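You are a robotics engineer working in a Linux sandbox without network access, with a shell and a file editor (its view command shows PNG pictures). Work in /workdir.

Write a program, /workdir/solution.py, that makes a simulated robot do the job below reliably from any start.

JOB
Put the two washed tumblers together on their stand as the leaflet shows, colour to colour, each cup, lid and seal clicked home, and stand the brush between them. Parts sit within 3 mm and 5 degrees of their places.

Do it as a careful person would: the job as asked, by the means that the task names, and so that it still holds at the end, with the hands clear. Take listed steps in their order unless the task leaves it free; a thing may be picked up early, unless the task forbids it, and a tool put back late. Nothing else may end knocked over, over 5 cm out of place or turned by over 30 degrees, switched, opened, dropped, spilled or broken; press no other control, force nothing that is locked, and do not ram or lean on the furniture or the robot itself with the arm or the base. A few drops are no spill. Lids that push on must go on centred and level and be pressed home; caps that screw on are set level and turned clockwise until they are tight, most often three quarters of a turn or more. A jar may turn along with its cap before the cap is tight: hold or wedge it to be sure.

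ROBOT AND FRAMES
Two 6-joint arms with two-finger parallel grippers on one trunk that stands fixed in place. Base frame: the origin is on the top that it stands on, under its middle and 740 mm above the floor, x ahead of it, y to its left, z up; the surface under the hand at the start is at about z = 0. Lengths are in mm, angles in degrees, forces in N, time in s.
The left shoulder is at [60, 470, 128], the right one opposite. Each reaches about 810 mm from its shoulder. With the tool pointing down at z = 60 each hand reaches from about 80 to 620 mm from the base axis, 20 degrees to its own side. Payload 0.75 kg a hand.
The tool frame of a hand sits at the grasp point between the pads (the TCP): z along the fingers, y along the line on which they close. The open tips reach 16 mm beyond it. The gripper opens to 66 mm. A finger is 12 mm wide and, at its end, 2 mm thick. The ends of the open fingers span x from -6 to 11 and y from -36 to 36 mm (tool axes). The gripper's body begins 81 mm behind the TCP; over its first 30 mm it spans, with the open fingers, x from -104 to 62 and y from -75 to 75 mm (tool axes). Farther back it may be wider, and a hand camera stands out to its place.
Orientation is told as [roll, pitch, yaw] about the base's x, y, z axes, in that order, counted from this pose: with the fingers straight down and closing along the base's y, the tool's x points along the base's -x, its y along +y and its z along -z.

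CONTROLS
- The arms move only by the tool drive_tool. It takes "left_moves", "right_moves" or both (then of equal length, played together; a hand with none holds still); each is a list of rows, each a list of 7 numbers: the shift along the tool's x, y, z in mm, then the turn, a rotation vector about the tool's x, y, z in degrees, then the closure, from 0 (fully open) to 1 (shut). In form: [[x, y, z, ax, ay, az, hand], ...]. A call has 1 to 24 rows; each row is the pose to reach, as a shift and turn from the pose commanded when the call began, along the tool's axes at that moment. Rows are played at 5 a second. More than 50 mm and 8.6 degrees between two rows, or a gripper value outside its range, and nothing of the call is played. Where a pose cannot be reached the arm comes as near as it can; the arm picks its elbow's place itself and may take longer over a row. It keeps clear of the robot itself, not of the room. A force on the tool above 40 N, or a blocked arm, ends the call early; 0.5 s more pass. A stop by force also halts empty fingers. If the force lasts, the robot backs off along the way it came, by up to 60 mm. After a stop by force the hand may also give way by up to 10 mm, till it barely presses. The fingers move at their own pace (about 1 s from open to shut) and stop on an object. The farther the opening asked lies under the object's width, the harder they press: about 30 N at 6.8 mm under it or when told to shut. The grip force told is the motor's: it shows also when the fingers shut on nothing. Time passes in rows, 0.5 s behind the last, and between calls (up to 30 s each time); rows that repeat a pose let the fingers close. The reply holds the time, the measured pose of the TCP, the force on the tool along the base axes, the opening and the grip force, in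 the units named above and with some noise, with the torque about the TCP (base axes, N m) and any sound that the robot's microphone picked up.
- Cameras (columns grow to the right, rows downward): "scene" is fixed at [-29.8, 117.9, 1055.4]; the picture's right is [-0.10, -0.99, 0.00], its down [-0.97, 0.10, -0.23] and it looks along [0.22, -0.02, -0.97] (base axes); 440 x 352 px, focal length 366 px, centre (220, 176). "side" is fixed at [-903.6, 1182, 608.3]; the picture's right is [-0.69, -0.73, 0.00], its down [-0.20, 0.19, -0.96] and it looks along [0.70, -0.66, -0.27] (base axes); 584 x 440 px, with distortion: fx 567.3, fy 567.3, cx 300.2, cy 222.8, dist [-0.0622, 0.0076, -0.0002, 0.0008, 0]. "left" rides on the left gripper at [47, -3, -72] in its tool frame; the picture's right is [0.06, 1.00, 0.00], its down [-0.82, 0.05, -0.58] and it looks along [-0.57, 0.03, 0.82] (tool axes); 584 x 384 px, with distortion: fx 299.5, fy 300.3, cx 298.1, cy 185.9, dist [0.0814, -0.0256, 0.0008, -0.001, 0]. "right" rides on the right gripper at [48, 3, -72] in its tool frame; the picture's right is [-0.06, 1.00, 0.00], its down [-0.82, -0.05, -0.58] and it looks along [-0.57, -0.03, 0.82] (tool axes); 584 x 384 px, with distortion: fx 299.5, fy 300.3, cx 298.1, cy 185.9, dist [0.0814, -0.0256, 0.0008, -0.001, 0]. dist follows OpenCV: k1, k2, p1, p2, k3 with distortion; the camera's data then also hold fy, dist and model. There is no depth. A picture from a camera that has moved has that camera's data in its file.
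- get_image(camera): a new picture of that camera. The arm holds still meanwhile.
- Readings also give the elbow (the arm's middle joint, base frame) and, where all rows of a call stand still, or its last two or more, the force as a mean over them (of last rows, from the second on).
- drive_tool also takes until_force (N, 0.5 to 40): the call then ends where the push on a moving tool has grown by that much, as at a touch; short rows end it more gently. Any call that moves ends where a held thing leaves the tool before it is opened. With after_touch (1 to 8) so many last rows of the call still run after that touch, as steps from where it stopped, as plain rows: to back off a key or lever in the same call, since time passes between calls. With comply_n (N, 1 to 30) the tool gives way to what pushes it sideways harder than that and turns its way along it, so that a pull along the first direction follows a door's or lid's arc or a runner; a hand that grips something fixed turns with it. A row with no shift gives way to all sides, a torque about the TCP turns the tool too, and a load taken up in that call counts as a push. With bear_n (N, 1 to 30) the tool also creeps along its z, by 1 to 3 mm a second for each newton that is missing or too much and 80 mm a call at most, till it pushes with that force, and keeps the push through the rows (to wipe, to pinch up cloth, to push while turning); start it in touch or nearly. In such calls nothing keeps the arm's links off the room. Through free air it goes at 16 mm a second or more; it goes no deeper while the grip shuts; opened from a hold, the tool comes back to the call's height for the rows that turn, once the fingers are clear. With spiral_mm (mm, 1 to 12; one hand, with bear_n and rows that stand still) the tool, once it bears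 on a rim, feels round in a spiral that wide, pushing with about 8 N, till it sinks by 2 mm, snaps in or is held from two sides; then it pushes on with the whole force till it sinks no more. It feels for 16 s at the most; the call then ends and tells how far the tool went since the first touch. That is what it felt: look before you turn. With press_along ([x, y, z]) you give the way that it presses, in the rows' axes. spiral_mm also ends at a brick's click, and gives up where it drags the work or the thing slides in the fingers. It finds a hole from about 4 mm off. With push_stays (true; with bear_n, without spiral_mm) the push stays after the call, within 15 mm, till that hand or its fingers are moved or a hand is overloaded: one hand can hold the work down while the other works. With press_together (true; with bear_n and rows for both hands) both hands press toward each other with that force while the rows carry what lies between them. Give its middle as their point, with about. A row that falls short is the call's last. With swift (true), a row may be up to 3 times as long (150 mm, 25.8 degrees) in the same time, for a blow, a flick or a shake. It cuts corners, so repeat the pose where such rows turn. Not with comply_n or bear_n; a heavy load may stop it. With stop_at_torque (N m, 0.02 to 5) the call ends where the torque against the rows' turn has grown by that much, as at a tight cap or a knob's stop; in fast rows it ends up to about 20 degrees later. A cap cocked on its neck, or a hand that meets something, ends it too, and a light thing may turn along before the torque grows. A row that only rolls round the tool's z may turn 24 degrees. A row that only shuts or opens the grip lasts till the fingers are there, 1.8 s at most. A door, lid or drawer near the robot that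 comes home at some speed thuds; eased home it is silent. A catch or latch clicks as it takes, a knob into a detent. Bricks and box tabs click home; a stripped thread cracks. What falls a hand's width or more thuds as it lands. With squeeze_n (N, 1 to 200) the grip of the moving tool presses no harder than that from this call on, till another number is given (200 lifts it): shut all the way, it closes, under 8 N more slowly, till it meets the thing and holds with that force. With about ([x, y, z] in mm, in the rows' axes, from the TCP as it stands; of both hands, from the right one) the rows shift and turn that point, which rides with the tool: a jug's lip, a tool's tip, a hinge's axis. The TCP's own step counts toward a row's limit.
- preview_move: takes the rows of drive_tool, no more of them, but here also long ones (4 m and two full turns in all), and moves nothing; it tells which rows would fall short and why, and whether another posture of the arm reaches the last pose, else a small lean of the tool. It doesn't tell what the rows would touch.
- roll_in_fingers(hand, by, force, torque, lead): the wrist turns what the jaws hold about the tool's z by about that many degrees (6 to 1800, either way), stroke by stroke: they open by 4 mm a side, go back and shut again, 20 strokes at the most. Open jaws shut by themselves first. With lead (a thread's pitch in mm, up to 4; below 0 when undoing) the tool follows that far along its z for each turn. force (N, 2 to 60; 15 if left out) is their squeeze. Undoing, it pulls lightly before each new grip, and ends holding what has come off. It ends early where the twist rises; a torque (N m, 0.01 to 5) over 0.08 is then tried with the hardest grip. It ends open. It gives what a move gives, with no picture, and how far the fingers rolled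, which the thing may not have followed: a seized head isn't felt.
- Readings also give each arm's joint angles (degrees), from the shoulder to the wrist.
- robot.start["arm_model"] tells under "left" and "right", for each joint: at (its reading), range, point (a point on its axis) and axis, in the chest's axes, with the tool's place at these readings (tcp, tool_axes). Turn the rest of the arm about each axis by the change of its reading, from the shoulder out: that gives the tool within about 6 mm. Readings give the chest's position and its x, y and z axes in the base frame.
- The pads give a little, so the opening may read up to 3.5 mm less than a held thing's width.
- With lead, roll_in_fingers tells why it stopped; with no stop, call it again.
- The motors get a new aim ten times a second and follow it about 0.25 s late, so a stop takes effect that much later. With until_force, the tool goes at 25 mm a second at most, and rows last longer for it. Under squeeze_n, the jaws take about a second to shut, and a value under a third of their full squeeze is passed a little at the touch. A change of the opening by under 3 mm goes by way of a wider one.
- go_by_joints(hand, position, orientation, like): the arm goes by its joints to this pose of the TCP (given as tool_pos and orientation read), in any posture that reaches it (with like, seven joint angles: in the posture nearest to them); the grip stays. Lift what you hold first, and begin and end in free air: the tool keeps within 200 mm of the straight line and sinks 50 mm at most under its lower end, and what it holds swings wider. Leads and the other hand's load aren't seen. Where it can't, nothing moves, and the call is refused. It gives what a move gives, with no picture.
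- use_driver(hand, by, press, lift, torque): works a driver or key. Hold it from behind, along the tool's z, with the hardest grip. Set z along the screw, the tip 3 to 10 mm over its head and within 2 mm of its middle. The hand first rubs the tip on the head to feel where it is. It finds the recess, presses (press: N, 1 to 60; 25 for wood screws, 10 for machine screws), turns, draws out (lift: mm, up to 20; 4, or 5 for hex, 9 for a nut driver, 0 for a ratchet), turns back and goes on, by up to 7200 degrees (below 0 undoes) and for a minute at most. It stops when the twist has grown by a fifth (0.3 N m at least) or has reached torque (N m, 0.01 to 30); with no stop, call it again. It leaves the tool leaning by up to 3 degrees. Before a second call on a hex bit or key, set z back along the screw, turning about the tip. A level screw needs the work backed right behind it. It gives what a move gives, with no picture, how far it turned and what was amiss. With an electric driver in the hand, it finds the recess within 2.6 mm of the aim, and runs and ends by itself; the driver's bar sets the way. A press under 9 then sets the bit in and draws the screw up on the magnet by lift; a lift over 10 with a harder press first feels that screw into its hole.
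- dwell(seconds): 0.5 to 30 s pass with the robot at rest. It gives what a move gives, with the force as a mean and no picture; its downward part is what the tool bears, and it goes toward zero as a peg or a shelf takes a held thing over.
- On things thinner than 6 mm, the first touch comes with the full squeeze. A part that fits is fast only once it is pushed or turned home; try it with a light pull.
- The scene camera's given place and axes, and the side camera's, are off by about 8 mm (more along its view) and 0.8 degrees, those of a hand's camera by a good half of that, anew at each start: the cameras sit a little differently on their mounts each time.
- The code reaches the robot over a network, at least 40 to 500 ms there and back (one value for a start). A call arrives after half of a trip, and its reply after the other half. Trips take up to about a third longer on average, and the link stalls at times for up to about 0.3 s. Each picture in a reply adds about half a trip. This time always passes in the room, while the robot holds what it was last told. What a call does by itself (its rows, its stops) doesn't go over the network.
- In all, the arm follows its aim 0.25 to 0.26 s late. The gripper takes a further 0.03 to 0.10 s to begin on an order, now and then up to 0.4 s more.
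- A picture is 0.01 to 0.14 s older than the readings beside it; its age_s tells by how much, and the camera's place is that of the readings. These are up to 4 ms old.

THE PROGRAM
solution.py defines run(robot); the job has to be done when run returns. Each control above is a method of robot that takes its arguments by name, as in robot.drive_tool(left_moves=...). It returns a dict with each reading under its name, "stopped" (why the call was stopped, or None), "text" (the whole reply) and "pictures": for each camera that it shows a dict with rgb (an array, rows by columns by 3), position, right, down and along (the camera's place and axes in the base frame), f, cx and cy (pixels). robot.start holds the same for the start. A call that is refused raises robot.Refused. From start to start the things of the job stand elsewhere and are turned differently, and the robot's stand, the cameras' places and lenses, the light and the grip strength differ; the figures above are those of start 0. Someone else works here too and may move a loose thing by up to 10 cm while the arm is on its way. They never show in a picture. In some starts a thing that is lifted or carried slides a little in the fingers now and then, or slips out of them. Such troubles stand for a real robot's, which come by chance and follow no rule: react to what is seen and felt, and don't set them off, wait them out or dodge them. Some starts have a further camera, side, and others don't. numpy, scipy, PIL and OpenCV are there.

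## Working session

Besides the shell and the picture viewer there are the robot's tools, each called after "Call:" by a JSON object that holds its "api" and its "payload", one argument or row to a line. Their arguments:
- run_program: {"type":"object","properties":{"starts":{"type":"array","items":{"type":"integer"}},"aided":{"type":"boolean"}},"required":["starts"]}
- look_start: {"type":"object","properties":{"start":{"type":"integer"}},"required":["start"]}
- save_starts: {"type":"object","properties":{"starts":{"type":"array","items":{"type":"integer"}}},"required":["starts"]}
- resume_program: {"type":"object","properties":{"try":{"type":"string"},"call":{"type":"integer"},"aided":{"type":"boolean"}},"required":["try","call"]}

Start 0 reads:
clock: 0.0
left_tool_pos: [323.6, 451.2, 258.1]
left_orientation: [0.2, 0.7, 0.0]
left_contact_force: [-0.4, 0.1, 0.4]
left_ft_torque: [0.03, 0.01, 0.02]
left_grip_width: 66.0
left_gripper_force: 0.0
left_joint angles: [4.2, -17.3, 0.0, 102.3, -0.1, 95.7, 4.1]
left_elbow: [28.0, 472.0, 432.1]
right_tool_pos: [288.8, -2.3, 212.5]
right_orientation: [-0.8, 0.5, 0.2]
right_contact_force: [0.2, 0.8, 1.3]
right_ft_torque: [-0.02, 0.02, -0.02]
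right_grip_width: 66.0
right_gripper_force: 0.2
right_joint angles: [63.9, 40.0, 0.0, 32.0, 0.1, 108.9, 63.7]
right_elbow: [165.0, -256.1, 318.8]
chest position: [-0.1, -0.0, 128.1]
chest axes: [[1.0, 0.0, 0.0], [0.0, 1.0, 0.0], [0.0, 0.0, 1.0]]
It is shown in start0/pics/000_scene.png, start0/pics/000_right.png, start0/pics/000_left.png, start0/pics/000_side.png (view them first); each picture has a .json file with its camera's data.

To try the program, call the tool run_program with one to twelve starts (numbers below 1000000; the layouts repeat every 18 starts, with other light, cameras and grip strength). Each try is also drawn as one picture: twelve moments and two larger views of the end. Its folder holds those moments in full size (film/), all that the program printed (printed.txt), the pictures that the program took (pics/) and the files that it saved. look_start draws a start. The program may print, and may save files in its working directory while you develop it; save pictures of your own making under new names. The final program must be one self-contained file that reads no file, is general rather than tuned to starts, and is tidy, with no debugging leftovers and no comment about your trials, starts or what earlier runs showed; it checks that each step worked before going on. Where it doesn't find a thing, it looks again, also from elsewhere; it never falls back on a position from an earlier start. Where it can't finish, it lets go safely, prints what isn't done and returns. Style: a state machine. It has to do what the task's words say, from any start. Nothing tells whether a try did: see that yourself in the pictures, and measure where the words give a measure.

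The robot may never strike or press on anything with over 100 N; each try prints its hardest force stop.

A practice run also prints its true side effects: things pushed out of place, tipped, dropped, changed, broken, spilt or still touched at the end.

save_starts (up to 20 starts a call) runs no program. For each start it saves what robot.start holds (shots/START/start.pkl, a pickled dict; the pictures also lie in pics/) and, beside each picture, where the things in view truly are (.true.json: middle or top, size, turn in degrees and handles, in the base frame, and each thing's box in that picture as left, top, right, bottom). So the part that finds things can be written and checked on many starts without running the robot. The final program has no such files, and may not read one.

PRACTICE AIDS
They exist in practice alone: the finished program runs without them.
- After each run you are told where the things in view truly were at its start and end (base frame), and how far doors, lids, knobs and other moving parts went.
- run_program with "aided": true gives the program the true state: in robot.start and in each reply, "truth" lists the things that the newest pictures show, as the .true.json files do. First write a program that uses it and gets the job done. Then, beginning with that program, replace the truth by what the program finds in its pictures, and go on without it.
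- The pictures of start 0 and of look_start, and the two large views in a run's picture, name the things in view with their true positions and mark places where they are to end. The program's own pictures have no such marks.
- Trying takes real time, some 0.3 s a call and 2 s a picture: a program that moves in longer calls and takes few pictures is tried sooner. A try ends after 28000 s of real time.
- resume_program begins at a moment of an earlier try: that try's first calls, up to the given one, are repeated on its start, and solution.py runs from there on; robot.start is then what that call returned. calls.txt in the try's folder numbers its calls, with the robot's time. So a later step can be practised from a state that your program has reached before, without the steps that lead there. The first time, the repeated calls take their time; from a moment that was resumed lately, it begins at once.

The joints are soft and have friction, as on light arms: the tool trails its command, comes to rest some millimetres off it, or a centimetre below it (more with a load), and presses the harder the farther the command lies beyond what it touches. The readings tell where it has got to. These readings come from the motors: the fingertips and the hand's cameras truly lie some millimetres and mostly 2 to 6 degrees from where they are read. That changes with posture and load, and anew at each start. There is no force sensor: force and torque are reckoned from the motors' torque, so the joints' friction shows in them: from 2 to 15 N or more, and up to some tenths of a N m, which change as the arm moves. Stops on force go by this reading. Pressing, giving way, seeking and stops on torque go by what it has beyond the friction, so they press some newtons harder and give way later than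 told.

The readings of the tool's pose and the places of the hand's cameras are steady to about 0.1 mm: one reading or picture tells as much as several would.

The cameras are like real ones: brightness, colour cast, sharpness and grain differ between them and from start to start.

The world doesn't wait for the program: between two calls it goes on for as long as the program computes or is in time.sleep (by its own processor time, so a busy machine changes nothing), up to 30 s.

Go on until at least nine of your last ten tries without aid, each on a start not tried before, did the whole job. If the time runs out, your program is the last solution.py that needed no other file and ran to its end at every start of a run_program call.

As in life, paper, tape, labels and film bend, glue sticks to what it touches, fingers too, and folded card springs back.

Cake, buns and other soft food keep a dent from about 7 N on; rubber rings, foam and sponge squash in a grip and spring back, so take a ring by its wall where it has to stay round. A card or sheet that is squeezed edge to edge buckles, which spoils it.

```bash
cd /workdir; ls -laR . | head -50; nproc; free -g; python3 -c "import sys, numpy, scipy, cv2, PIL; print(sys.version, numpy.__version__, scipy.__version__, cv2.__version__)"
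```

```text
.:
total 16
drwxr-xr-x  4 agent agent 4096 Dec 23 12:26 .
drwxr-xr-x 22 root  root  4096 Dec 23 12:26 ..
drwxr-xr-x  2 agent agent 4096 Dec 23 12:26 pics
drwxr-xr-x  3 agent agent 4096 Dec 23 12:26 start0

./pics:
total 8
drwxr-xr-x 2 agent agent 4096 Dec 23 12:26 .
drwxr-xr-x 4 agent agent 4096 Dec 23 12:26 ..

./start0:
total 12
drwxr-xr-x 3 agent agent 4096 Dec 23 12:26 .
drwxr-xr-x 4 agent agent 4096 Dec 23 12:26 ..
drwxr-xr-x 2 agent agent 4096 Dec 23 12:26 pics

./start0/pics:
total 1224
drwxr-xr-x 2 agent agent   4096 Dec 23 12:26 .
drwxr-xr-x 3 agent agent   4096 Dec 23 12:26 ..
-rw-r--r-- 1 agent agent    273 Jan  1  1970 000_left.json
-rw-r--r-- 1 agent agent 311237 Jan  1  1970 000_left.png
-rw-r--r-- 1 agent agent    271 Jan  1  1970 000_right.json
-rw-r--r-- 1 agent agent 278756 Jan  1  1970 000_right.png
-rw-r--r-- 1 agent agent    196 Jan  1  1970 000_scene.json
-rw-r--r-- 1 agent agent 232873 Jan  1  1970 000_scene.png
-rw-r--r-- 1 agent agent    277 Jan  1  1970 000_side.json
-rw-r--r-- 1 agent agent 398895 Jan  1  1970 000_side.png
2
               total        used        free      shared  buff/cache   available
Mem:               3           0           3           0           0           3
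Swap:              0           0           0
3.13.15 (main, Aug  5 2026, 12:25:43) [GCC 15.3.0] 2.3.5 1.16.1 4.12.0
```

View /workdir/start0/pics/000_scene.png

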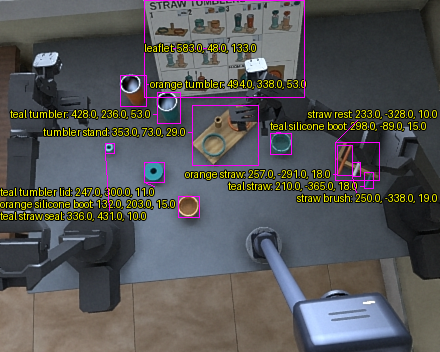

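View /workdir/start0/pics/000_right.png

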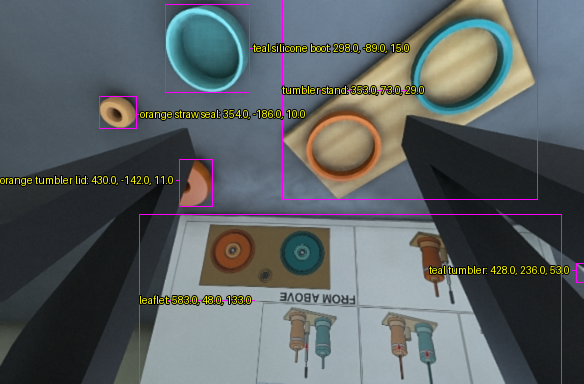

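View /workdir/start0/pics/000_left.png

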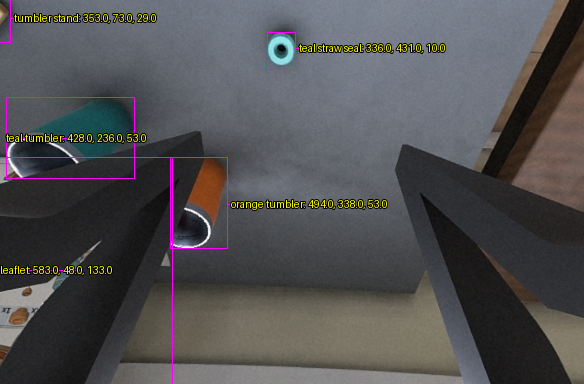

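View /workdir/start0/pics/000_side.png

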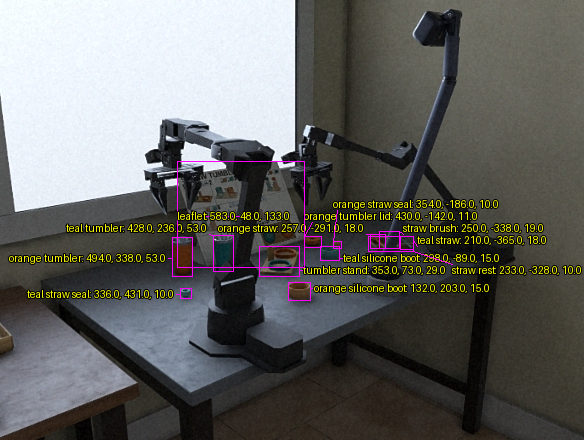

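Call:
{"api": "save_starts", "payload": {
  "starts": [0,1,2,3,4,5,6,7,8,9,10,11,12,13,14,15,16,17]
}}

```text
shots/0: start.pkl, pics/000_scene.true.json, pics/000_right.true.json, pics/000_left.true.json, pics/000_side.true.json
shots/1: start.pkl, pics/000_scene.true.json, pics/000_right.true.json, pics/000_left.true.json, pics/000_side.true.json
shots/2: start.pkl, pics/000_scene.true.json, pics/000_right.true.json, pics/000_left.true.json, pics/000_side.true.json
shots/3: start.pkl, pics/000_scene.true.json, pics/000_right.true.json, pics/000_left.true.json, pics/000_side.true.json
shots/4: start.pkl, pics/000_scene.true.json, pics/000_right.true.json, pics/000_left.true.json, pics/000_side.true.json
shots/5: start.pkl, pics/000_scene.true.json, pics/000_right.true.json, pics/000_left.true.json, pics/000_side.true.json
shots/6: start.pkl, pics/000_scene.true.json, pics/000_right.true.json, pics/000_left.true.json, pics/000_side.true.json
shots/7: start.pkl, pics/000_scene.true.json, pics/000_right.true.json, pics/000_left.true.json, pics/000_side.true.json
shots/8: start.pkl, pics/000_scene.true.json, pics/000_right.true.json, pics/000_left.true.json, pics/000_side.true.json
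shots/9: start.pkl, pics/000_scene.true.json, pics/000_right.true.json, pics/000_left.true.json, pics/000_side.true.json
shots/10: start.pkl, pics/000_scene.true.json, pics/000_right.true.json, pics/000_left.true.json, pics/000_side.true.json
shots/11: start.pkl, pics/000_scene.true.json, pics/000_right.true.json, pics/000_left.true.json, pics/000_side.true.json
shots/12: start.pkl, pics/000_scene.true.json, pics/000_right.true.json, pics/000_left.true.json, pics/000_side.true.json
shots/13: start.pkl, pics/000_scene.true.json, pics/000_right.true.json, pics/000_left.true.json, pics/000_side.true.json
shots/14: start.pkl, pics/000_scene.true.json, pics/000_right.true.json, pics/000_left.true.json, pics/000_side.true.json
shots/15: start.pkl, pics/000_scene.true.json, pics/000_right.true.json, pics/000_left.true.json, pics/000_side.true.json
shots/16: start.pkl, pics/000_scene.true.json, pics/000_right.true.json, pics/000_left.true.json, pics/000_side.true.json
shots/17: start.pkl, pics/000_scene.true.json, pics/000_right.true.json, pics/000_left.true.json, pics/000_side.true.json
```

```bash
cd /workdir; cat start0/pics/*.json; ls shots shots/0 shots/0/*
```

```text
{"position": [277.0, 448.4, 330.4], "right": [-0.0591, 0.9983, 0.0044], "down": [0.8241, 0.0462, 0.5645], "along": [0.5634, 0.0371, -0.8254], "f": 299.5, "cx": 298.1, "cy": 185.9, "fy": 300.3, "dist": [0.0814, -0.0256, 0.0008, -0.001, 0], "model": "radial", "age_s": 0.033}{"position": [241.4, 1.3, 283.6], "right": [0.057, 0.9982, -0.0141], "down": [0.822, -0.0389, 0.5681], "along": [0.5666, -0.0439, -0.8229], "f": 299.5, "cx": 298.1, "cy": 185.9, "fy": 300.3, "dist": [0.0814, -0.0256, 0.0008, -0.001, 0], "model": "radial", "age_s": 0.039}{"position": [-29.8, 117.9, 1055.4], "right": [-0.1042, -0.9946, 0.0],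 "down": [-0.969, 0.1015, -0.2252], "along": [0.2239, -0.0235, -0.9743], "f": 366.4, "cx": 220.0, "cy": 176.0, "age_s": 0.016}{"position": [-903.6, 1182.0, 608.3], "right": [-0.6873, -0.7264, 0.0], "down": [-0.1978, 0.1872, -0.9622], "along": [0.6989, -0.6613, -0.2724], "f": 567.3, "cx": 300.2, "cy": 222.8, "fy": 567.3, "dist": [-0.0622, 0.0076, -0.0002, 0.0008, 0], "model": "radial", "age_s": 0.046}shots/0/start.pkl

shots:
0
1
10
11
12
13
14
15
16
17
2
3
4
5
6
7
8
9

shots/0:
pics
start.pkl

shots/0/pics:
000_left.json
000_left.png
000_left.true.json
000_right.json
000_right.png
000_right.true.json
000_scene.json
000_scene.png
000_scene.true.json
000_side.json
000_side.png
000_side.true.json
```

```bash
cd /workdir; cat shots/0/pics/000_scene.true.json; echo; cat shots/0/pics/000_right.true.json; echo; python3 -c "
import pickle
s=pickle.load(open('shots/0/start.pkl','rb'))
for k,v in s.items():
    if k=='pictures':
        for c,p in v.items():
            print(c,{kk:(vv if kk!='rgb' else vv.shape) for kk,vv in p.items()})
    else: print(k,':',v)
"
```

```text
{"time_s": 0.0, "things": [{"name": "tumbler stand", "centre": [353.0, 73.0, 29.0], "size": [200.0, 96.0, 57.0], "yaw": -50.0, "tilt": 0, "foot_top_z": [0.0, 57.0], "box": [192, 105, 258, 165]}, {"name": "teal silicone boot", "centre": [298.0, -89.0, 15.0], "size": [59.0, 59.0, 30.0], "yaw": -76.0, "tilt": 0, "foot_top_z": [0.0, 30.0], "box": [270, 133, 291, 154]}, {"name": "teal straw", "centre": [210.0, -365.0, 18.0], "size": [8.0, 8.0, 170.0], "yaw": -122.0, "tilt": 90, "foot_top_z": [13.0, 23.0], "box": [364, 172, 373, 188]}, {"name": "orange silicone boot", "centre": [132.0, 203.0, 15.0], "size": [59.0, 59.0, 30.0], "yaw": -135.0, "tilt": 0, "foot_top_z": [0.0, 30.0], "box": [178, 196, 199, 217]}, {"name":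 "orange straw", "centre": [257.0, -291.0, 18.0], "size": [8.0, 8.0, 170.0], "yaw": -122.0, "tilt": 90, "foot_top_z": [13.0, 23.0], "box": [337, 145, 352, 175]}, {"name": "straw brush", "centre": [250.0, -338.0, 19.0], "size": [10.0, 10.0, 174.0], "yaw": -122.0, "tilt": 90, "foot_top_z": [13.0, 24.0], "box": [352, 162, 360, 176]}, {"name": "teal tumbler", "centre": [428.0, 236.0, 53.0], "size": [58.0, 58.0, 105.0], "yaw": -112.0, "tilt": 0, "foot_top_z": [0.0, 105.0], "box": [157, 92, 180, 123]}, {"name": "teal tumbler lid", "centre": [247.0, 300.0, 11.0], "size": [59.0, 59.0, 22.0], "yaw": -123.0, "tilt": 0, "foot_top_z": [0.0, 22.0], "box": [144, 162, 164, 182]}, {"name": "teal straw seal", "centre": [336.0, 431.0, 10.0], "size": [27.0, 27.0, 19.0], "yaw": -68.0, "tilt": 0, "foot_top_z": [0.0, 19.0], "box": [105, 143, 114, 153]}, {"name": "orange tumbler", "centre": [494.0, 338.0, 53.0], "size": [58.0, 58.0, 105.0], "yaw": 115.0, "tilt": 0, "foot_top_z": [0.0, 105.0], "box": [120, 75, 146, 106]}, {"name": "orange tumbler lid", "centre": [430.0, -142.0, 11.0], "size": [59.0, 59.0, 22.0], "yaw": -68.0, "tilt": 0, "foot_top_z": [0.0, 22.0]}, {"name": "orange straw seal", "centre": [354.0, -186.0, 10.0], "size": [27.0, 27.0, 19.0], "yaw": -101.0, "tilt": 0, "foot_top_z": [0.0, 19.0]}, {"name": "leaflet", "centre": [583.0, 48.0, 133.0], "size": [420.0, 193.0, 265.0], "yaw": -90.0, "tilt": 0, "foot_top_z": [0.0, 265.0], "box": [144, 0, 304, 97]}, {"name": "straw rest", "centre": [233.0, -328.0, 10.0], "size": [130.0, 90.0, 19.0], "yaw": -122.0, "tilt": 0, "foot_top_z": [0.0, 19.0], "box": [335, 142, 379, 180]}]}
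{"time_s": 0.0, "things": [{"name": "tumbler stand", "centre": [353.0, 73.0, 29.0], "size": [200.0, 96.0, 57.0], "yaw": -50.0, "tilt": 0, "foot_top_z": [0.0, 57.0], "box": [282, -17, 537, 199]}, {"name": "teal silicone boot", "centre": [298.0, -89.0, 15.0], "size": [59.0, 59.0, 30.0], "yaw": -76.0, "tilt": 0, "foot_top_z": [0.0, 30.0], "box": [165, 4, 249, 92]}, {"name": "teal straw", "centre": [210.0, -365.0, 18.0], "size": [8.0, 8.0, 170.0], "yaw": -122.0, "tilt": 90, "foot_top_z": [13.0, 23.0]}, {"name": "orange silicone boot", "centre": [132.0, 203.0, 15.0], "size": [59.0, 59.0, 30.0], "yaw": -135.0, "tilt": 0, "foot_top_z": [0.0, 30.0]}, {"name": "orange straw", "centre": [257.0, -291.0, 18.0], "size": [8.0, 8.0, 170.0], "yaw": -122.0, "tilt": 90, "foot_top_z": [13.0, 23.0]}, {"name": "straw brush", "centre": [250.0, -338.0, 19.0], "size": [10.0, 10.0, 174.0], "yaw": -122.0, "tilt": 90, "foot_top_z": [13.0, 24.0]}, {"name": "teal tumbler", "centre": [428.0, 236.0, 53.0], "size": [58.0, 58.0, 105.0], "yaw": -112.0, "tilt": 0, "foot_top_z": [0.0, 105.0], "box": [576, 263, 606, 282]}, {"name": "teal tumbler lid", "centre": [247.0, 300.0, 11.0], "size": [59.0, 59.0, 22.0], "yaw": -123.0, "tilt": 0, "foot_top_z": [0.0, 22.0]}, {"name": "teal straw seal", "centre": [336.0, 431.0, 10.0], "size": [27.0, 27.0, 19.0], "yaw": -68.0, "tilt": 0, "foot_top_z": [0.0, 19.0]}, {"name": "orange tumbler", "centre": [494.0, 338.0, 53.0], "size": [58.0, 58.0, 105.0], "yaw": 115.0, "tilt": 0, "foot_top_z": [0.0, 105.0]}, {"name": "orange tumbler lid", "centre": [430.0, -142.0, 11.0], "size": [59.0, 59.0, 22.0], "yaw": -68.0, "tilt": 0, "foot_top_z": [0.0, 22.0], "box": [179, 159, 212, 206]}, {"name": "orange straw seal", "centre": [354.0, -186.0, 10.0], "size": [27.0, 27.0, 19.0], "yaw":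 -101.0, "tilt": 0, "foot_top_z": [0.0, 19.0], "box": [99, 96, 136, 128]}, {"name": "leaflet", "centre": [583.0, 48.0, 133.0], "size": [420.0, 193.0, 265.0], "yaw": -90.0, "tilt": 0, "foot_top_z": [0.0, 265.0], "box": [139, 214, 561, 391]}, {"name": "straw rest", "centre": [233.0, -328.0, 10.0], "size": [130.0, 90.0, 19.0], "yaw": -122.0, "tilt": 0, "foot_top_z": [0.0, 19.0]}]}
stopped : None
text : clock: 0.0
left_tool_pos: [323.6, 451.2, 258.1]
left_orientation: [0.2, 0.7, 0.0]
left_contact_force: [-0.4, 0.1, 0.4]
left_ft_torque: [0.03, 0.01, 0.02]
left_grip_width: 66.0
left_gripper_force: 0.0
left_joint angles: [4.2, -17.3, 0.0, 102.3, -0.1, 95.7, 4.1]
left_elbow: [28.0, 472.0, 432.1]
right_tool_pos: [288.8, -2.3, 212.5]
right_orientation: [-0.8, 0.5, 0.2]
right_contact_force: [0.2, 0.8, 1.3]
right_ft_torque: [-0.02, 0.02, -0.02]
right_grip_width: 66.0
right_gripper_force: 0.2
right_joint angles: [63.9, 40.0, 0.0, 32.0, 0.1, 108.9, 63.7]
right_elbow: [165.0, -256.1, 318.8]
chest position: [-0.1, -0.0, 128.1]
chest axes: [[1.0, 0.0, 0.0], [0.0, 1.0, 0.0], [0.0, 0.0, 1.0]]
clock : 0.0
left_tool_pos : [323.6, 451.2, 258.1]
left_orientation : [0.2, 0.7, 0.0]
left_contact_force : [-0.4, 0.1, 0.4]
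left_ft_torque : [0.03, 0.01, 0.02]
left_grip_width : 66.0
left_gripper_force : 0.0
left_joint angles : [4.2, -17.3, 0.0, 102.3, -0.1, 95.7, 4.1]
left_elbow : [28.0, 472.0, 432.1]
right_tool_pos : [288.8, -2.3, 212.5]
right_orientation : [-0.8, 0.5, 0.2]
right_contact_force : [0.2, 0.8, 1.3]
right_ft_torque : [-0.02, 0.02, -0.02]
right_grip_width : 66.0
right_gripper_force : 0.2
right_joint angles : [63.9, 40.0, 0.0, 32.0, 0.1, 108.9, 63.7]
right_elbow : [165.0, -256.1, 318.8]
chest position : [-0.1, -0.0, 128.1]
chest axes : [[1.0, 0.0, 0.0], [0.0, 1.0, 0.0], [0.0, 0.0, 1.0]]
scene {'position': array([ -29.8,  117.9, 1055.4]), 'right': array([-0.1042, -0.9946,  0.    ]), 'down': array([-0.969 ,  0.1015, -0.2252]), 'along': array([ 0.2239, -0.0235, -0.9743]), 'f': 366.4, 'cx': 220.0, 'cy': 176.0, 'age_s': 0.016, 'rgb': (352, 440, 3)}
right {'position': array([241.4,   1.3, 283.6]), 'right': array([ 0.057 ,  0.9982, -0.0141]), 'down': array([ 0.822 , -0.0389,  0.5681]), 'along': array([ 0.5666, -0.0439, -0.8229]), 'f': 299.5, 'cx': 298.1, 'cy': 185.9, 'fy': 300.3, 'dist': array([ 0.0814, -0.0256,  0.0008, -0.001 ,  0.    ]), 'model': 'radial', 'age_s': 0.039, 'rgb': (384, 584, 3)}
left {'position': array([277. , 448.4, 330.4]), 'right': array([-0.0591,  0.9983,  0.0044]), 'down': array([0.8241, 0.0462, 0.5645]), 'along': array([ 0.5634,  0.0371, -0.8254]), 'f': 299.5, 'cx': 298.1, 'cy': 185.9, 'fy': 300.3, 'dist': array([ 0.0814, -0.0256,  0.0008, -0.001 ,  0.    ]), 'model': 'radial', 'age_s': 0.033, 'rgb': (384, 584, 3)}
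side {'position': array([-903.6, 1182. ,  608.3]), 'right': array([-0.6873, -0.7264,  0.    ]), 'down': array([-0.1978,  0.1872, -0.9622]), 'along': array([ 0.6989, -0.6613, -0.2724]), 'f': 567.3, 'cx': 300.2, 'cy': 222.8, 'fy': 567.3, 'dist': array([-0.0622,  0.0076, -0.0002,  0.0008,  0.    ]), 'model': 'radial', 'age_s': 0.046, 'rgb': (440, 584, 3)}
arm_model : {'left': {'at': [4.17, -17.26, 0.0, 102.33, -0.14, 95.66, 4.14], 'range': [[-175.0, 175.0], [-104.0, 70.0], [0.0, 0.0], [2.0, 178.0], [-175.0, 175.0], [-105.0, 126.0], [-175.0, 175.0]], 'point': [[60.0, 470.0, -48.0], [60.0, 470.0, 0.0], [60.0, 470.0, 0.0], [28.0, 472.3, 304.2], [226.7, 457.8, 321.4], [326.1, 450.6, 329.9], [324.7, 450.9, 225.2]], 'axis': [[0.0, 0.0, -1.0], [0.0728, 0.9973, 0.0], [0.0, 0.0, 0.0], [0.0728, 0.9973, 0.0], [-0.9937, 0.0725, -0.0858], [0.0726, 0.9974, 0.0024], [0.0126, -0.0033, 0.9999]], 'slides': [False, False, False, False, False, False, False], 'tcp': [323.6, 451.2, 130.2], 'tool_axes': [[-0.9999, -0.0004, 0.0118], [-0.0004, 1.0, 0.0033], [-0.0118, 0.0033, -0.9999]]}, 'right': {'at': [63.9, 40.04, 0.0, 31.99, 0.1, 108.91, 63.65], 'range': [[-175.0, 175.0], [-104.0, 70.0], [0.0, 0.0], [2.0, 178.0], [-175.0, 175.0], [-105.0, 126.0], [-175.0, 175.0]], 'point': [[60.0, -470.0, -48.0], [60.0, -470.0, 0.0], [60.0, -470.0, 0.0], [165.0, -255.7, 191.4], [248.7, -84.9, 253.1], [290.5, 0.5, 283.9], [289.6, -0.9, 179.2]], 'axis': [[0.0, 0.0, 1.0], [-0.898, 0.4399, 0.0], [0.0, 0.0, 0.0], [-0.898, 0.4399, 0.0], [0.4185, 0.8542, 0.3084], [-0.8983, 0.4395, 0.0016], [-0.0087, -0.0142, -0.9999]], 'slides': [False, False, False, False, False, False, False], 'tcp': [288.8, -2.3, 84.2], 'tool_axes': [[-1.0, -0.004, 0.008], [-0.0041, 0.9999, -0.0141], [-0.0079, -0.0141, -0.9999]]}}
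```

```bash
cd /workdir; python3 -c "
from PIL import Image
ims=[Image.open(f'shots/{i}/pics/000_scene.png') for i in range(18)]
print([im.size for im in ims])
for k in range(2):
    W=Image.new('RGB',(440*3,352*3))
    for j in range(9):
        W.paste(ims[k*9+j],((j%3)*440,(j//3)*352))
    W.save(f'/tmp/sc{k}.png')
Image.open('shots/0/pics/000_scene.png').resize((1320,1056),Image.BICUBIC).save('/tmp/s0.png')
"
```

```text
[(440, 352), (440, 352), (440, 352), (440, 352), (440, 352), (440, 352), (440, 352), (440, 352), (440, 352), (440, 352), (440, 352), (440, 352), (440, 352), (440, 352), (440, 352), (440, 352), (440, 352), (440, 352)]
```

View /tmp/sc0.png

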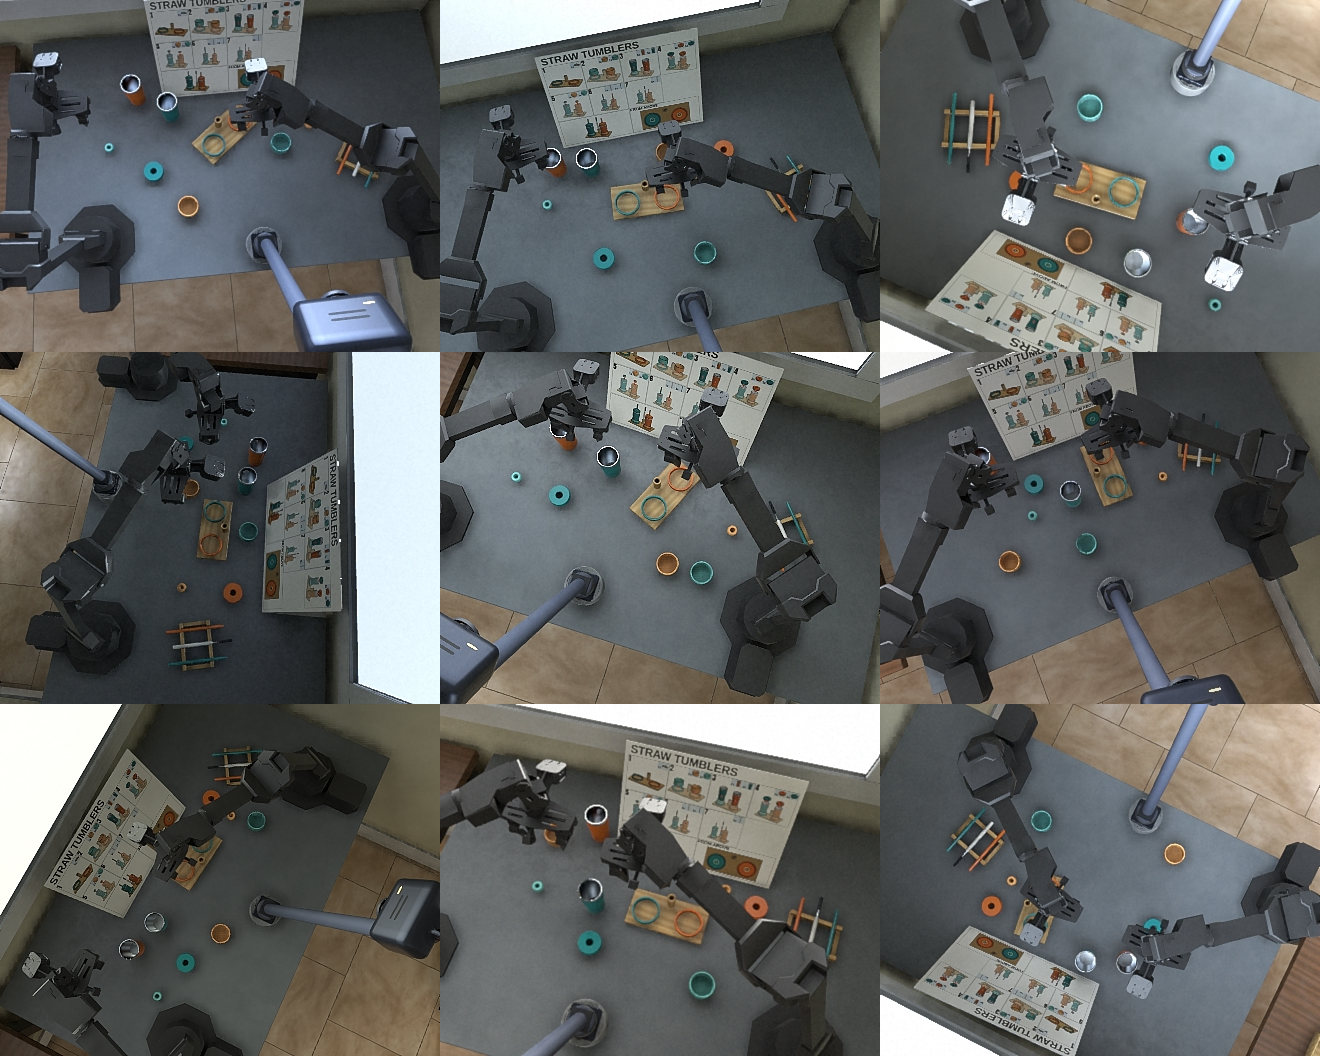

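View /tmp/sc1.png

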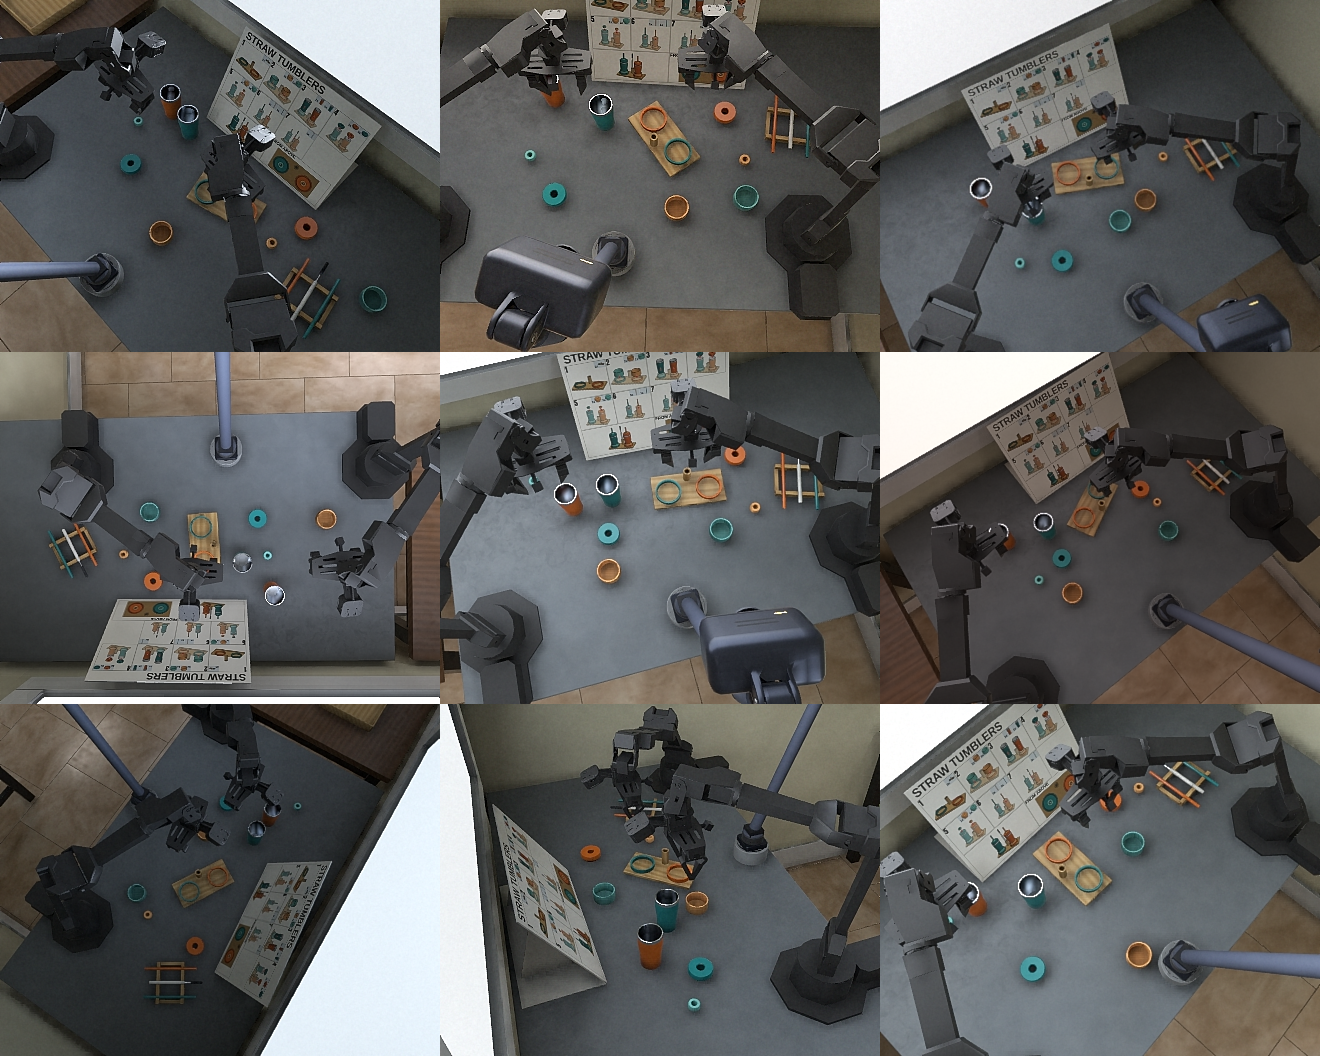

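View /tmp/s0.png

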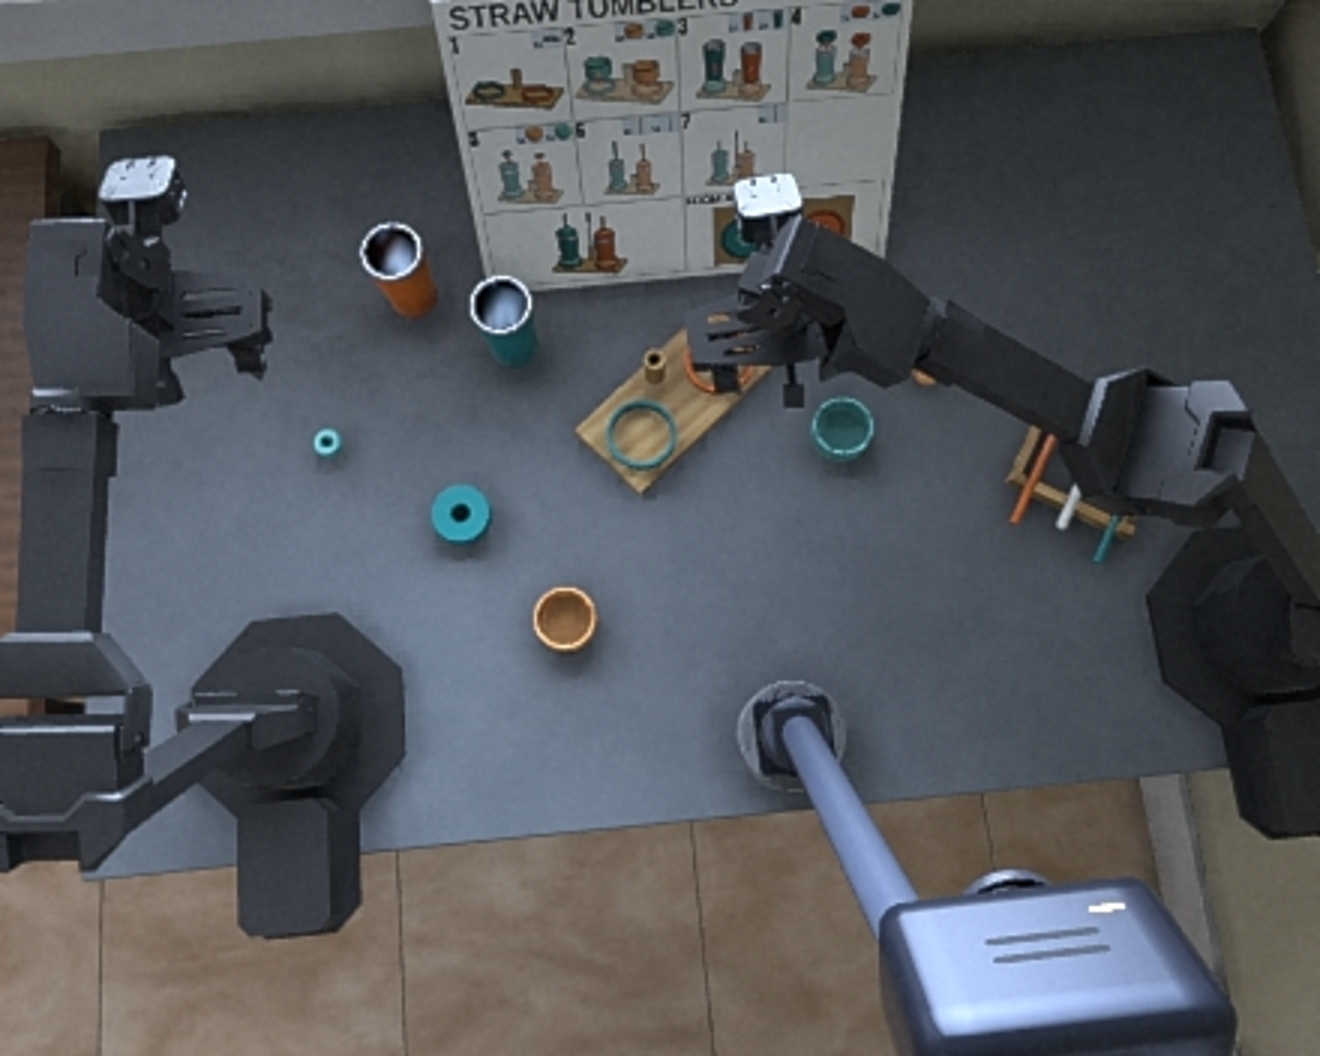

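```bash
cd /workdir; python3 -c "
import json,pickle,numpy as np
names=None
for i in range(18):
    t=json.load(open(f'shots/{i}/pics/000_scene.true.json'))['things']
    s=pickle.load(open(f'shots/{i}/start.pkl','rb'))
    print('== start',i, 'L',s['left_tool_pos'],s['left_orientation'],'R',s['right_tool_pos'],s['right_orientation'],'chest',s['chest position'], list(s['pictures']))
    print('   scene cam',s['pictures']['scene']['position'],s['pictures']['scene']['along'],s['pictures']['scene']['f'], 'shoulder',s['arm_model']['left']['point'][1],s['arm_model']['right']['point'][1])
    print('   ',' | '.join(f\"{x['name'].replace('silicone ','').replace('tumbler lid','lid').replace('straw seal','seal').replace('orange','o').replace('teal','t')} {x['centre'][0]:.0f},{x['centre'][1]:.0f}\"+(f\" y{x['yaw']:.0f}\" if x['name'] in ('tumbler stand','straw rest','leaflet','straw brush') else '') for x in sorted(t,key=lambda x:x['name'])))
sz={}
for i in range(18):
    for x in json.load(open(f'shots/{i}/pics/000_scene.true.json'))['things']:
        sz.setdefault(x['name'],set()).add(tuple(x['size'])+tuple(x['foot_top_z']))
for k,v in sz.items(): print(k,v)
"
```

```text
== start 0 L [323.6, 451.2, 258.1] [0.2, 0.7, 0.0] R [288.8, -2.3, 212.5] [-0.8, 0.5, 0.2] chest [-0.1, -0.0, 128.1] ['scene', 'right', 'left', 'side']
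   scene cam [ -29.8  117.9 1055.4] [ 0.2239 -0.0235 -0.9743] 366.4 shoulder [60.0, 470.0, 0.0] [60.0, -470.0, 0.0]
    leaflet 583,48 y-90 | o boot 132,203 | o straw 257,-291 | o seal 354,-186 | o tumbler 494,338 | o lid 430,-142 | straw brush 250,-338 y-122 | straw rest 233,-328 y-122 | t boot 298,-89 | t straw 210,-365 | t seal 336,431 | t tumbler 428,236 | t lid 247,300 | tumbler stand 353,73 y-50
== start 1 L [388.9, 329.5, 249.2] [0.4, 0.7, -0.1] R [288.4, -19.5, 210.8] [-1.0, 0.4, 0.1] chest [-0.1, 0.1, 127.9] ['scene', 'right', 'left', 'side']
   scene cam [ -22.8   71.6 1351.2] [ 0.2632 -0.054  -0.9632] 483.6 shoulder [60.0, 470.0, 0.0] [60.0, -470.0, 0.0]
    leaflet 613,54 y-91 | o boot 434,-24 | o straw 242,-306 | o seal 346,-102 | o tumbler 459,291 | o lid 408,-189 | straw brush 274,-341 y-72 | straw rest 256,-348 y-72 | t boot 131,-65 | t straw 270,-390 | t seal 358,336 | t tumbler 438,196 | t lid 176,207 | tumbler stand 316,58 y-94
== start 2 L [324.6, 137.9, 260.8] [0.6, 0.5, -0.3] R [361.1, -206.9, 212.2] [-0.5, 0.8, 0.3] chest [0.0, 0.1, 127.8] ['scene', 'right', 'left', 'side']
   scene cam [ 440.   -73.4 1062.2] [-0.1265 -0.0532 -0.9905] 451.9 shoulder [60.0, 470.0, 0.0] [60.0, -470.0, 0.0]
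    leaflet 624,-70 y-90 | o boot 473,-89 | o straw 318,-388 | o seal 282,-256 | o tumbler 334,124 | o lid 400,-266 | straw brush 351,-421 y-69 | straw rest 334,-429 y-69 | t boot 176,-191 | t straw 350,-470 | t seal 483,251 | t tumbler 464,44 | t lid 162,142 | tumbler stand 341,-94 y-83
== start 3 L [335.5, 109.3, 239.0] [0.8, 0.6, -0.2] R [274.9, -89.1, 275.3] [-0.8, 0.5, 0.2] chest [0.0, 0.1, 128.0] ['scene', 'right', 'left', 'side']
   scene cam [ 417.3 -428.4 1035.7] [-0.0306  0.2957 -0.9548] 333.0 shoulder [60.0, 470.0, 0.0] [60.0, -470.0, 0.0]
    leaflet 627,-140 y-89 | o boot 270,22 | o straw 341,-421 | o seal 285,-305 | o tumbler 479,160 | o lid 443,-304 | straw brush 369,-459 y-78 | t boot 474,-108 | t straw 360,-507 | t seal 355,295 | t tumbler 453,48 | t lid 229,192 | tumbler stand 366,-106 y-91
== start 4 L [340.7, 87.8, 212.1] [0.9, 0.6, -0.3] R [297.9, -190.0, 302.1] [-0.6, 0.5, 0.3] chest [-0.1, -0.0, 128.0] ['scene', 'right', 'left', 'side']
   scene cam [-6.0000e-01 -2.0950e+02  1.1182e+03] [ 0.1904  0.0555 -0.9801] 409.6 shoulder [60.0, 470.0, 0.0] [60.0, -470.0, 0.0]
    leaflet 558,-109 y-93 | o boot 121,-192 | o straw 262,-441 | o seal 262,-335 | o tumbler 376,184 | o lid 385,-328 | straw brush 303,-464 y-52 | straw rest 288,-476 y-52 | t boot 125,-285 | t straw 315,-511 | t seal 231,287 | t tumbler 335,38 | t lid 215,151 | tumbler stand 312,-128 y-24
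== start 5 L [307.2, 174.9, 287.4] [0.6, 0.4, -0.2] R [330.1, -124.7, 244.9] [-0.7, 0.6, 0.2] chest [-0.1, -0.2, 128.2] ['scene', 'right', 'left', 'side']
   scene cam [  46.7   20.3 1061.9] [ 0.1461 -0.058  -0.9876] 357.6 shoulder [60.0, 470.0, 0.0] [60.0, -470.0, 0.0]
    leaflet 587,-75 y-90 | o boot 200,247 | o straw 338,-378 | o seal 270,-269 | o tumbler 495,209 | o lid 413,-270 | straw brush 333,-424 y-120 | straw rest 316,-416 y-120 | t boot 166,22 | t straw 294,-454 | t seal 304,140 | t tumbler 309,9 | t lid 393,102 | tumbler stand 352,-117 y0
== start 6 L [342.2, 367.9, 235.0] [0.2, 0.8, -0.1] R [288.5, -5.5, 211.8] [-0.8, 0.4, 0.2] chest [0.0, -0.2, 127.9] ['scene', 'right', 'left', 'side']
   scene cam [ 102.8  120.6 1156.7] [ 0.07   -0.1438 -0.9871] 358.4 shoulder [60.0, 470.0, 0.0] [60.0, -470.0, 0.0]
    leaflet 487,8 y-92 | o boot 96,127 | o straw 266,-370 | o seal 234,-237 | o tumbler 315,285 | o lid 319,-259 | straw brush 305,-397 y-59 | t boot 151,-254 | t straw 312,-445 | t seal 188,384 | t tumbler 285,183 | t lid 155,256 | tumbler stand 282,-56 y83
== start 7 L [319.6, 150.7, 242.8] [0.8, 0.6, -0.2] R [281.3, -64.9, 240.5] [-0.8, 0.6, 0.4] chest [-0.1, -0.1, 127.9] ['scene', 'right', 'left', 'side']
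   scene cam [ -49.  -187.  1021.7] [ 0.3944  0.1029 -0.9132] 414.4 shoulder [60.0, 470.0, 0.0] [60.0, -470.0, 0.0]
    leaflet 540,-148 y-92 | o boot 446,235 | o straw 343,-433 | o seal 402,-246 | o tumbler 485,120 | o lid 373,-330 | straw brush 357,-478 y-97 | t boot 148,-237 | t straw 332,-520 | t seal 290,229 | t tumbler 283,70 | t lid 180,50 | tumbler stand 298,-117 y-93
== start 8 L [317.5, 154.5, 281.9] [0.7, 0.6, -0.2] R [334.4, -111.0, 212.6] [-0.7, 0.6, 0.3] chest [-0.1, -0.1, 127.9] ['scene', 'right', 'left', 'side']
   scene cam [ 300.3    3.2 1427.7] [-0.0582 -0.0295 -0.9979] 483.6 shoulder [60.0, 470.0, 0.0] [60.0, -470.0, 0.0]
    leaflet 607,-104 y-87 | o boot 62,127 | o straw 294,-370 | o seal 347,-266 | o tumbler 402,137 | o lid 439,-284 | straw brush 301,-416 y-104 | straw rest 283,-413 y-104 | t boot 150,-266 | t straw 272,-455 | t seal 321,284 | t tumbler 449,34 | t lid 285,169 | tumbler stand 377,-157 y-172
== start 9 L [304.6, 179.1, 282.4] [0.7, 0.6, -0.2] R [330.0, -123.1, 211.7] [-0.6, 0.7, 0.3] chest [0.1, 0.1, 128.0] ['scene', 'right', 'left', 'side']
   scene cam [  53.2 -359.1 1099.3] [ 0.2992  0.2852 -0.9106] 428.1 shoulder [60.0, 470.0, 0.0] [60.0, -470.0, 0.0]
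    leaflet 611,-60 y-90 | o boot 177,-24 | o straw 311,-355 | o seal 361,-247 | o tumbler 458,234 | o lid 455,-284 | straw brush 336,-395 y-81 | straw rest 317,-399 y-81 | t boot 428,-518 | t straw 324,-442 | t seal 360,279 | t tumbler 445,148 | t lid 253,187 | tumbler stand 363,-80 y-76
== start 10 L [334.2, 110.4, 212.5] [0.8, 0.6, -0.3] R [356.7, -215.1, 213.9] [-0.5, 0.6, 0.3] chest [0.0, 0.0, 128.0] ['scene', 'right', 'left', 'side']
   scene cam [-135.1 -104.1 1057. ] [ 0.3118  0.0052 -0.9501] 439.3 shoulder [60.0, 470.0, 0.0] [60.0, -470.0, 0.0]
    leaflet 565,-122 y-92 | o boot 117,-147 | o straw 356,-403 | o seal 251,-321 | o tumbler 418,186 | o lid 384,-272 | straw brush 369,-448 y-97 | straw rest 350,-447 y-97 | t boot 148,-319 | t straw 345,-491 | t seal 248,232 | t tumbler 352,47 | t lid 144,159 | tumbler stand 309,-110 y36
== start 11 L [323.5, 140.2, 213.3] [0.7, 0.5, -0.3] R [330.0, -124.6, 213.1] [-0.7, 0.6, 0.3] chest [0.2, 0.1, 128.0] ['scene', 'right', 'left', 'side']
   scene cam [ -39.9  156.4 1327.9] [ 0.2759 -0.1599 -0.9478] 483.6 shoulder [60.0, 470.0, 0.0] [60.0, -470.0, 0.0]
    leaflet 595,-59 y-92 | o boot 235,-155 | o straw 274,-359 | o seal 323,-271 | o tumbler 465,226 | o lid 427,-231 | straw brush 291,-403 y-92 | straw rest 272,-403 y-92 | t boot 219,-62 | t straw 271,-447 | t seal 256,231 | t tumbler 351,133 | t lid 204,129 | tumbler stand 390,-56 y69
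== start 12 L [327.5, 259.4, 234.1] [0.5, 0.6, -0.1] R [341.9, -86.3, 212.4] [-0.7, 0.6, 0.3] chest [0.1, 0.0, 127.9] ['scene', 'right', 'left', 'side']
   scene cam [ 233.    16.3 1137.7] [ 0.0234 -0.0203 -0.9995] 348.0 shoulder [60.0, 470.0, 0.0] [60.0, -470.0, 0.0]
    leaflet 571,-154 y-91 | o boot 223,310 | o straw 284,-463 | o seal 325,-337 | o tumbler 445,137 | o lid 413,-241 | straw brush 320,-493 y-64 | t boot 191,-247 | t straw 322,-542 | t seal 335,126 | t tumbler 348,44 | t lid 217,96 | tumbler stand 297,-75 y3
== start 13 L [271.6, 227.6, 331.6] [0.6, 0.4, 0.0] R [278.8, -74.6, 270.6] [-0.7, 0.4, 0.3] chest [-0.1, -0.2, 128.0] ['scene', 'right', 'left', 'side']
   scene cam [-110.1   69.5 1068. ] [ 0.2819 -0.072  -0.9568] 414.6 shoulder [60.0, 470.0, 0.0] [60.0, -470.0, 0.0]
    leaflet 560,-52 y-93 | o boot 141,169 | o straw 270,-353 | o seal 212,-252 | o tumbler 344,226 | o lid 376,-247 | straw brush 274,-400 y-108 | straw rest 256,-394 y-108 | t boot 173,-143 | t straw 243,-436 | t seal 446,318 | t tumbler 341,118 | t lid 241,148 | tumbler stand 314,-93 y-97
== start 14 L [350.2, 314.7, 269.5] [0.4, 0.7, -0.1] R [345.8, -68.3, 211.8] [-0.8, 0.6, 0.3] chest [-0.1, 0.1, 128.0] ['scene', 'right', 'left', 'side']
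   scene cam [  67.   200.7 1004.5] [ 0.2449 -0.1798 -0.9527] 325.9 shoulder [60.0, 470.0, 0.0] [60.0, -470.0, 0.0]
    leaflet 625,-85 y-88 | o boot 207,191 | o straw 257,-393 | o seal 285,-204 | o tumbler 464,266 | o lid 355,-189 | straw brush 280,-435 y-85 | straw rest 261,-437 y-85 | t boot 187,-168 | t straw 265,-481 | t seal 300,251 | t tumbler 415,143 | t lid 315,157 | tumbler stand 405,-29 y119
== start 15 L [332.5, 117.1, 212.7] [0.8, 0.5, -0.3] R [275.5, -86.7, 264.9] [-0.8, 0.5, 0.3] chest [-0.1, -0.1, 128.1] ['scene', 'right', 'left', 'side']
   scene cam [ 513.4 -316.4 1107.3] [-0.1191  0.186  -0.9753] 319.5 shoulder [60.0, 470.0, 0.0] [60.0, -470.0, 0.0]
    leaflet 611,-154 y-85 | o boot 248,23 | o straw 408,-438 | o seal 242,-333 | o tumbler 416,190 | o lid 436,-334 | straw brush 447,-465 y-58 | t boot 169,-291 | t straw 455,-513 | t seal 480,290 | t tumbler 408,98 | t lid 254,163 | tumbler stand 341,-138 y60
== start 16 L [320.0, 269.1, 269.9] [0.6, 0.6, -0.1] R [350.8, -34.3, 211.8] [-0.7, 0.5, 0.2] chest [0.1, 0.1, 128.0] ['scene', 'right', 'left', 'side']
   scene cam [615.2 988.8 912.1] [-0.245  -0.7013 -0.6695] 483.6 shoulder [60.0, 470.0, 0.0] [60.0, -470.0, 0.0]
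    leaflet 622,111 y-88 | o boot 234,155 | o straw 260,-276 | o seal 265,-159 | o tumbler 406,289 | o lid 454,-145 | straw brush 260,-324 y-114 | straw rest 242,-317 y-114 | t boot 458,40 | t straw 225,-357 | t seal 355,441 | t tumbler 332,192 | t lid 306,357 | tumbler stand 277,-12 y141
== start 17 L [376.2, 299.2, 255.3] [0.4, 0.7, -0.1] R [344.4, -74.8, 211.8] [-0.8, 0.6, 0.3] chest [-0.1, -0.4, 128.0] ['scene', 'right', 'left', 'side']
   scene cam [  15.1  270.4 1068. ] [ 0.2369 -0.2567 -0.937 ] 446.5 shoulder [60.0, 470.0, 0.0] [60.0, -470.0, 0.0]
    leaflet 598,-33 y-90 | o boot 85,52 | o straw 312,-362 | o seal 387,-302 | o tumbler 464,230 | o lid 416,-217 | straw brush 332,-405 y-88 | straw rest 313,-406 y-88 | t boot 287,-159 | t straw 315,-450 | t seal 484,305 | t tumbler 370,116 | t lid 248,245 | tumbler stand 361,-7 y-2
tumbler stand {(200.0, 96.0, 57.0, 0.0, 57.0)}
teal silicone boot {(59.0, 59.0, 30.0, 0.0, 30.0)}
teal straw {(8.0, 8.0, 170.0, 13.0, 23.0)}
orange silicone boot {(59.0, 59.0, 30.0, 0.0, 30.0)}
orange straw {(8.0, 8.0, 170.0, 13.0, 23.0)}
straw brush {(10.0, 10.0, 174.0, 13.0, 24.0)}
teal tumbler {(58.0, 58.0, 105.0, 0.0, 105.0)}
teal tumbler lid {(59.0, 59.0, 22.0, 0.0, 22.0)}
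teal straw seal {(27.0, 27.0, 19.0, 0.0, 19.0)}
orange tumbler {(58.0, 58.0, 105.0, 0.0, 105.0)}
orange tumbler lid {(59.0, 59.0, 22.0, 0.0, 22.0)}
orange straw seal {(27.0, 27.0, 19.0, 0.0, 19.0)}
leaflet {(420.0, 193.0, 265.0, 0.0, 265.0)}
straw rest {(130.0, 90.0, 19.0, 0.0, 19.0)}
```

Call:
{"api": "look_start", "payload": {
  "start": 3
}}

```text
clock: 0.0
left_tool_pos: [335.5, 109.3, 239.0]
left_orientation: [0.8, 0.6, -0.2]
left_contact_force: [-0.8, 0.5, -0.1]
left_ft_torque: [0.02, -0.02, 0.0]
left_grip_width: 66.0
left_gripper_force: 0.0
left_joint angles: [52.6, 20.7, 0.0, 59.5, 0.0, 100.8, 52.4]
left_elbow: [158.0, 342.0, 388.1]
right_tool_pos: [274.9, -89.1, 275.3]
right_orientation: [-0.8, 0.5, 0.2]
right_contact_force: [-0.4, 0.1, -0.7]
right_ft_torque: [-0.04, 0.04, 0.02]
right_grip_width: 66.0
right_gripper_force: 0.0
right_joint angles: [60.5, 18.5, 0.0, 55.7, 0.1, 106.7, 60.3]
right_elbow: [134.9, -338.1, 393.9]
chest position: [0.0, 0.1, 128.0]
chest axes: [[1.0, 0.0, 0.0], [0.0, 1.0, 0.0], [0.0, 0.0, 1.0]]
pictures: runs/002_start3/pics/000_scene.png, runs/002_start3/pics/000_right.png, runs/002_start3/pics/000_left.png, runs/002_start3/pics/000_side.png
```

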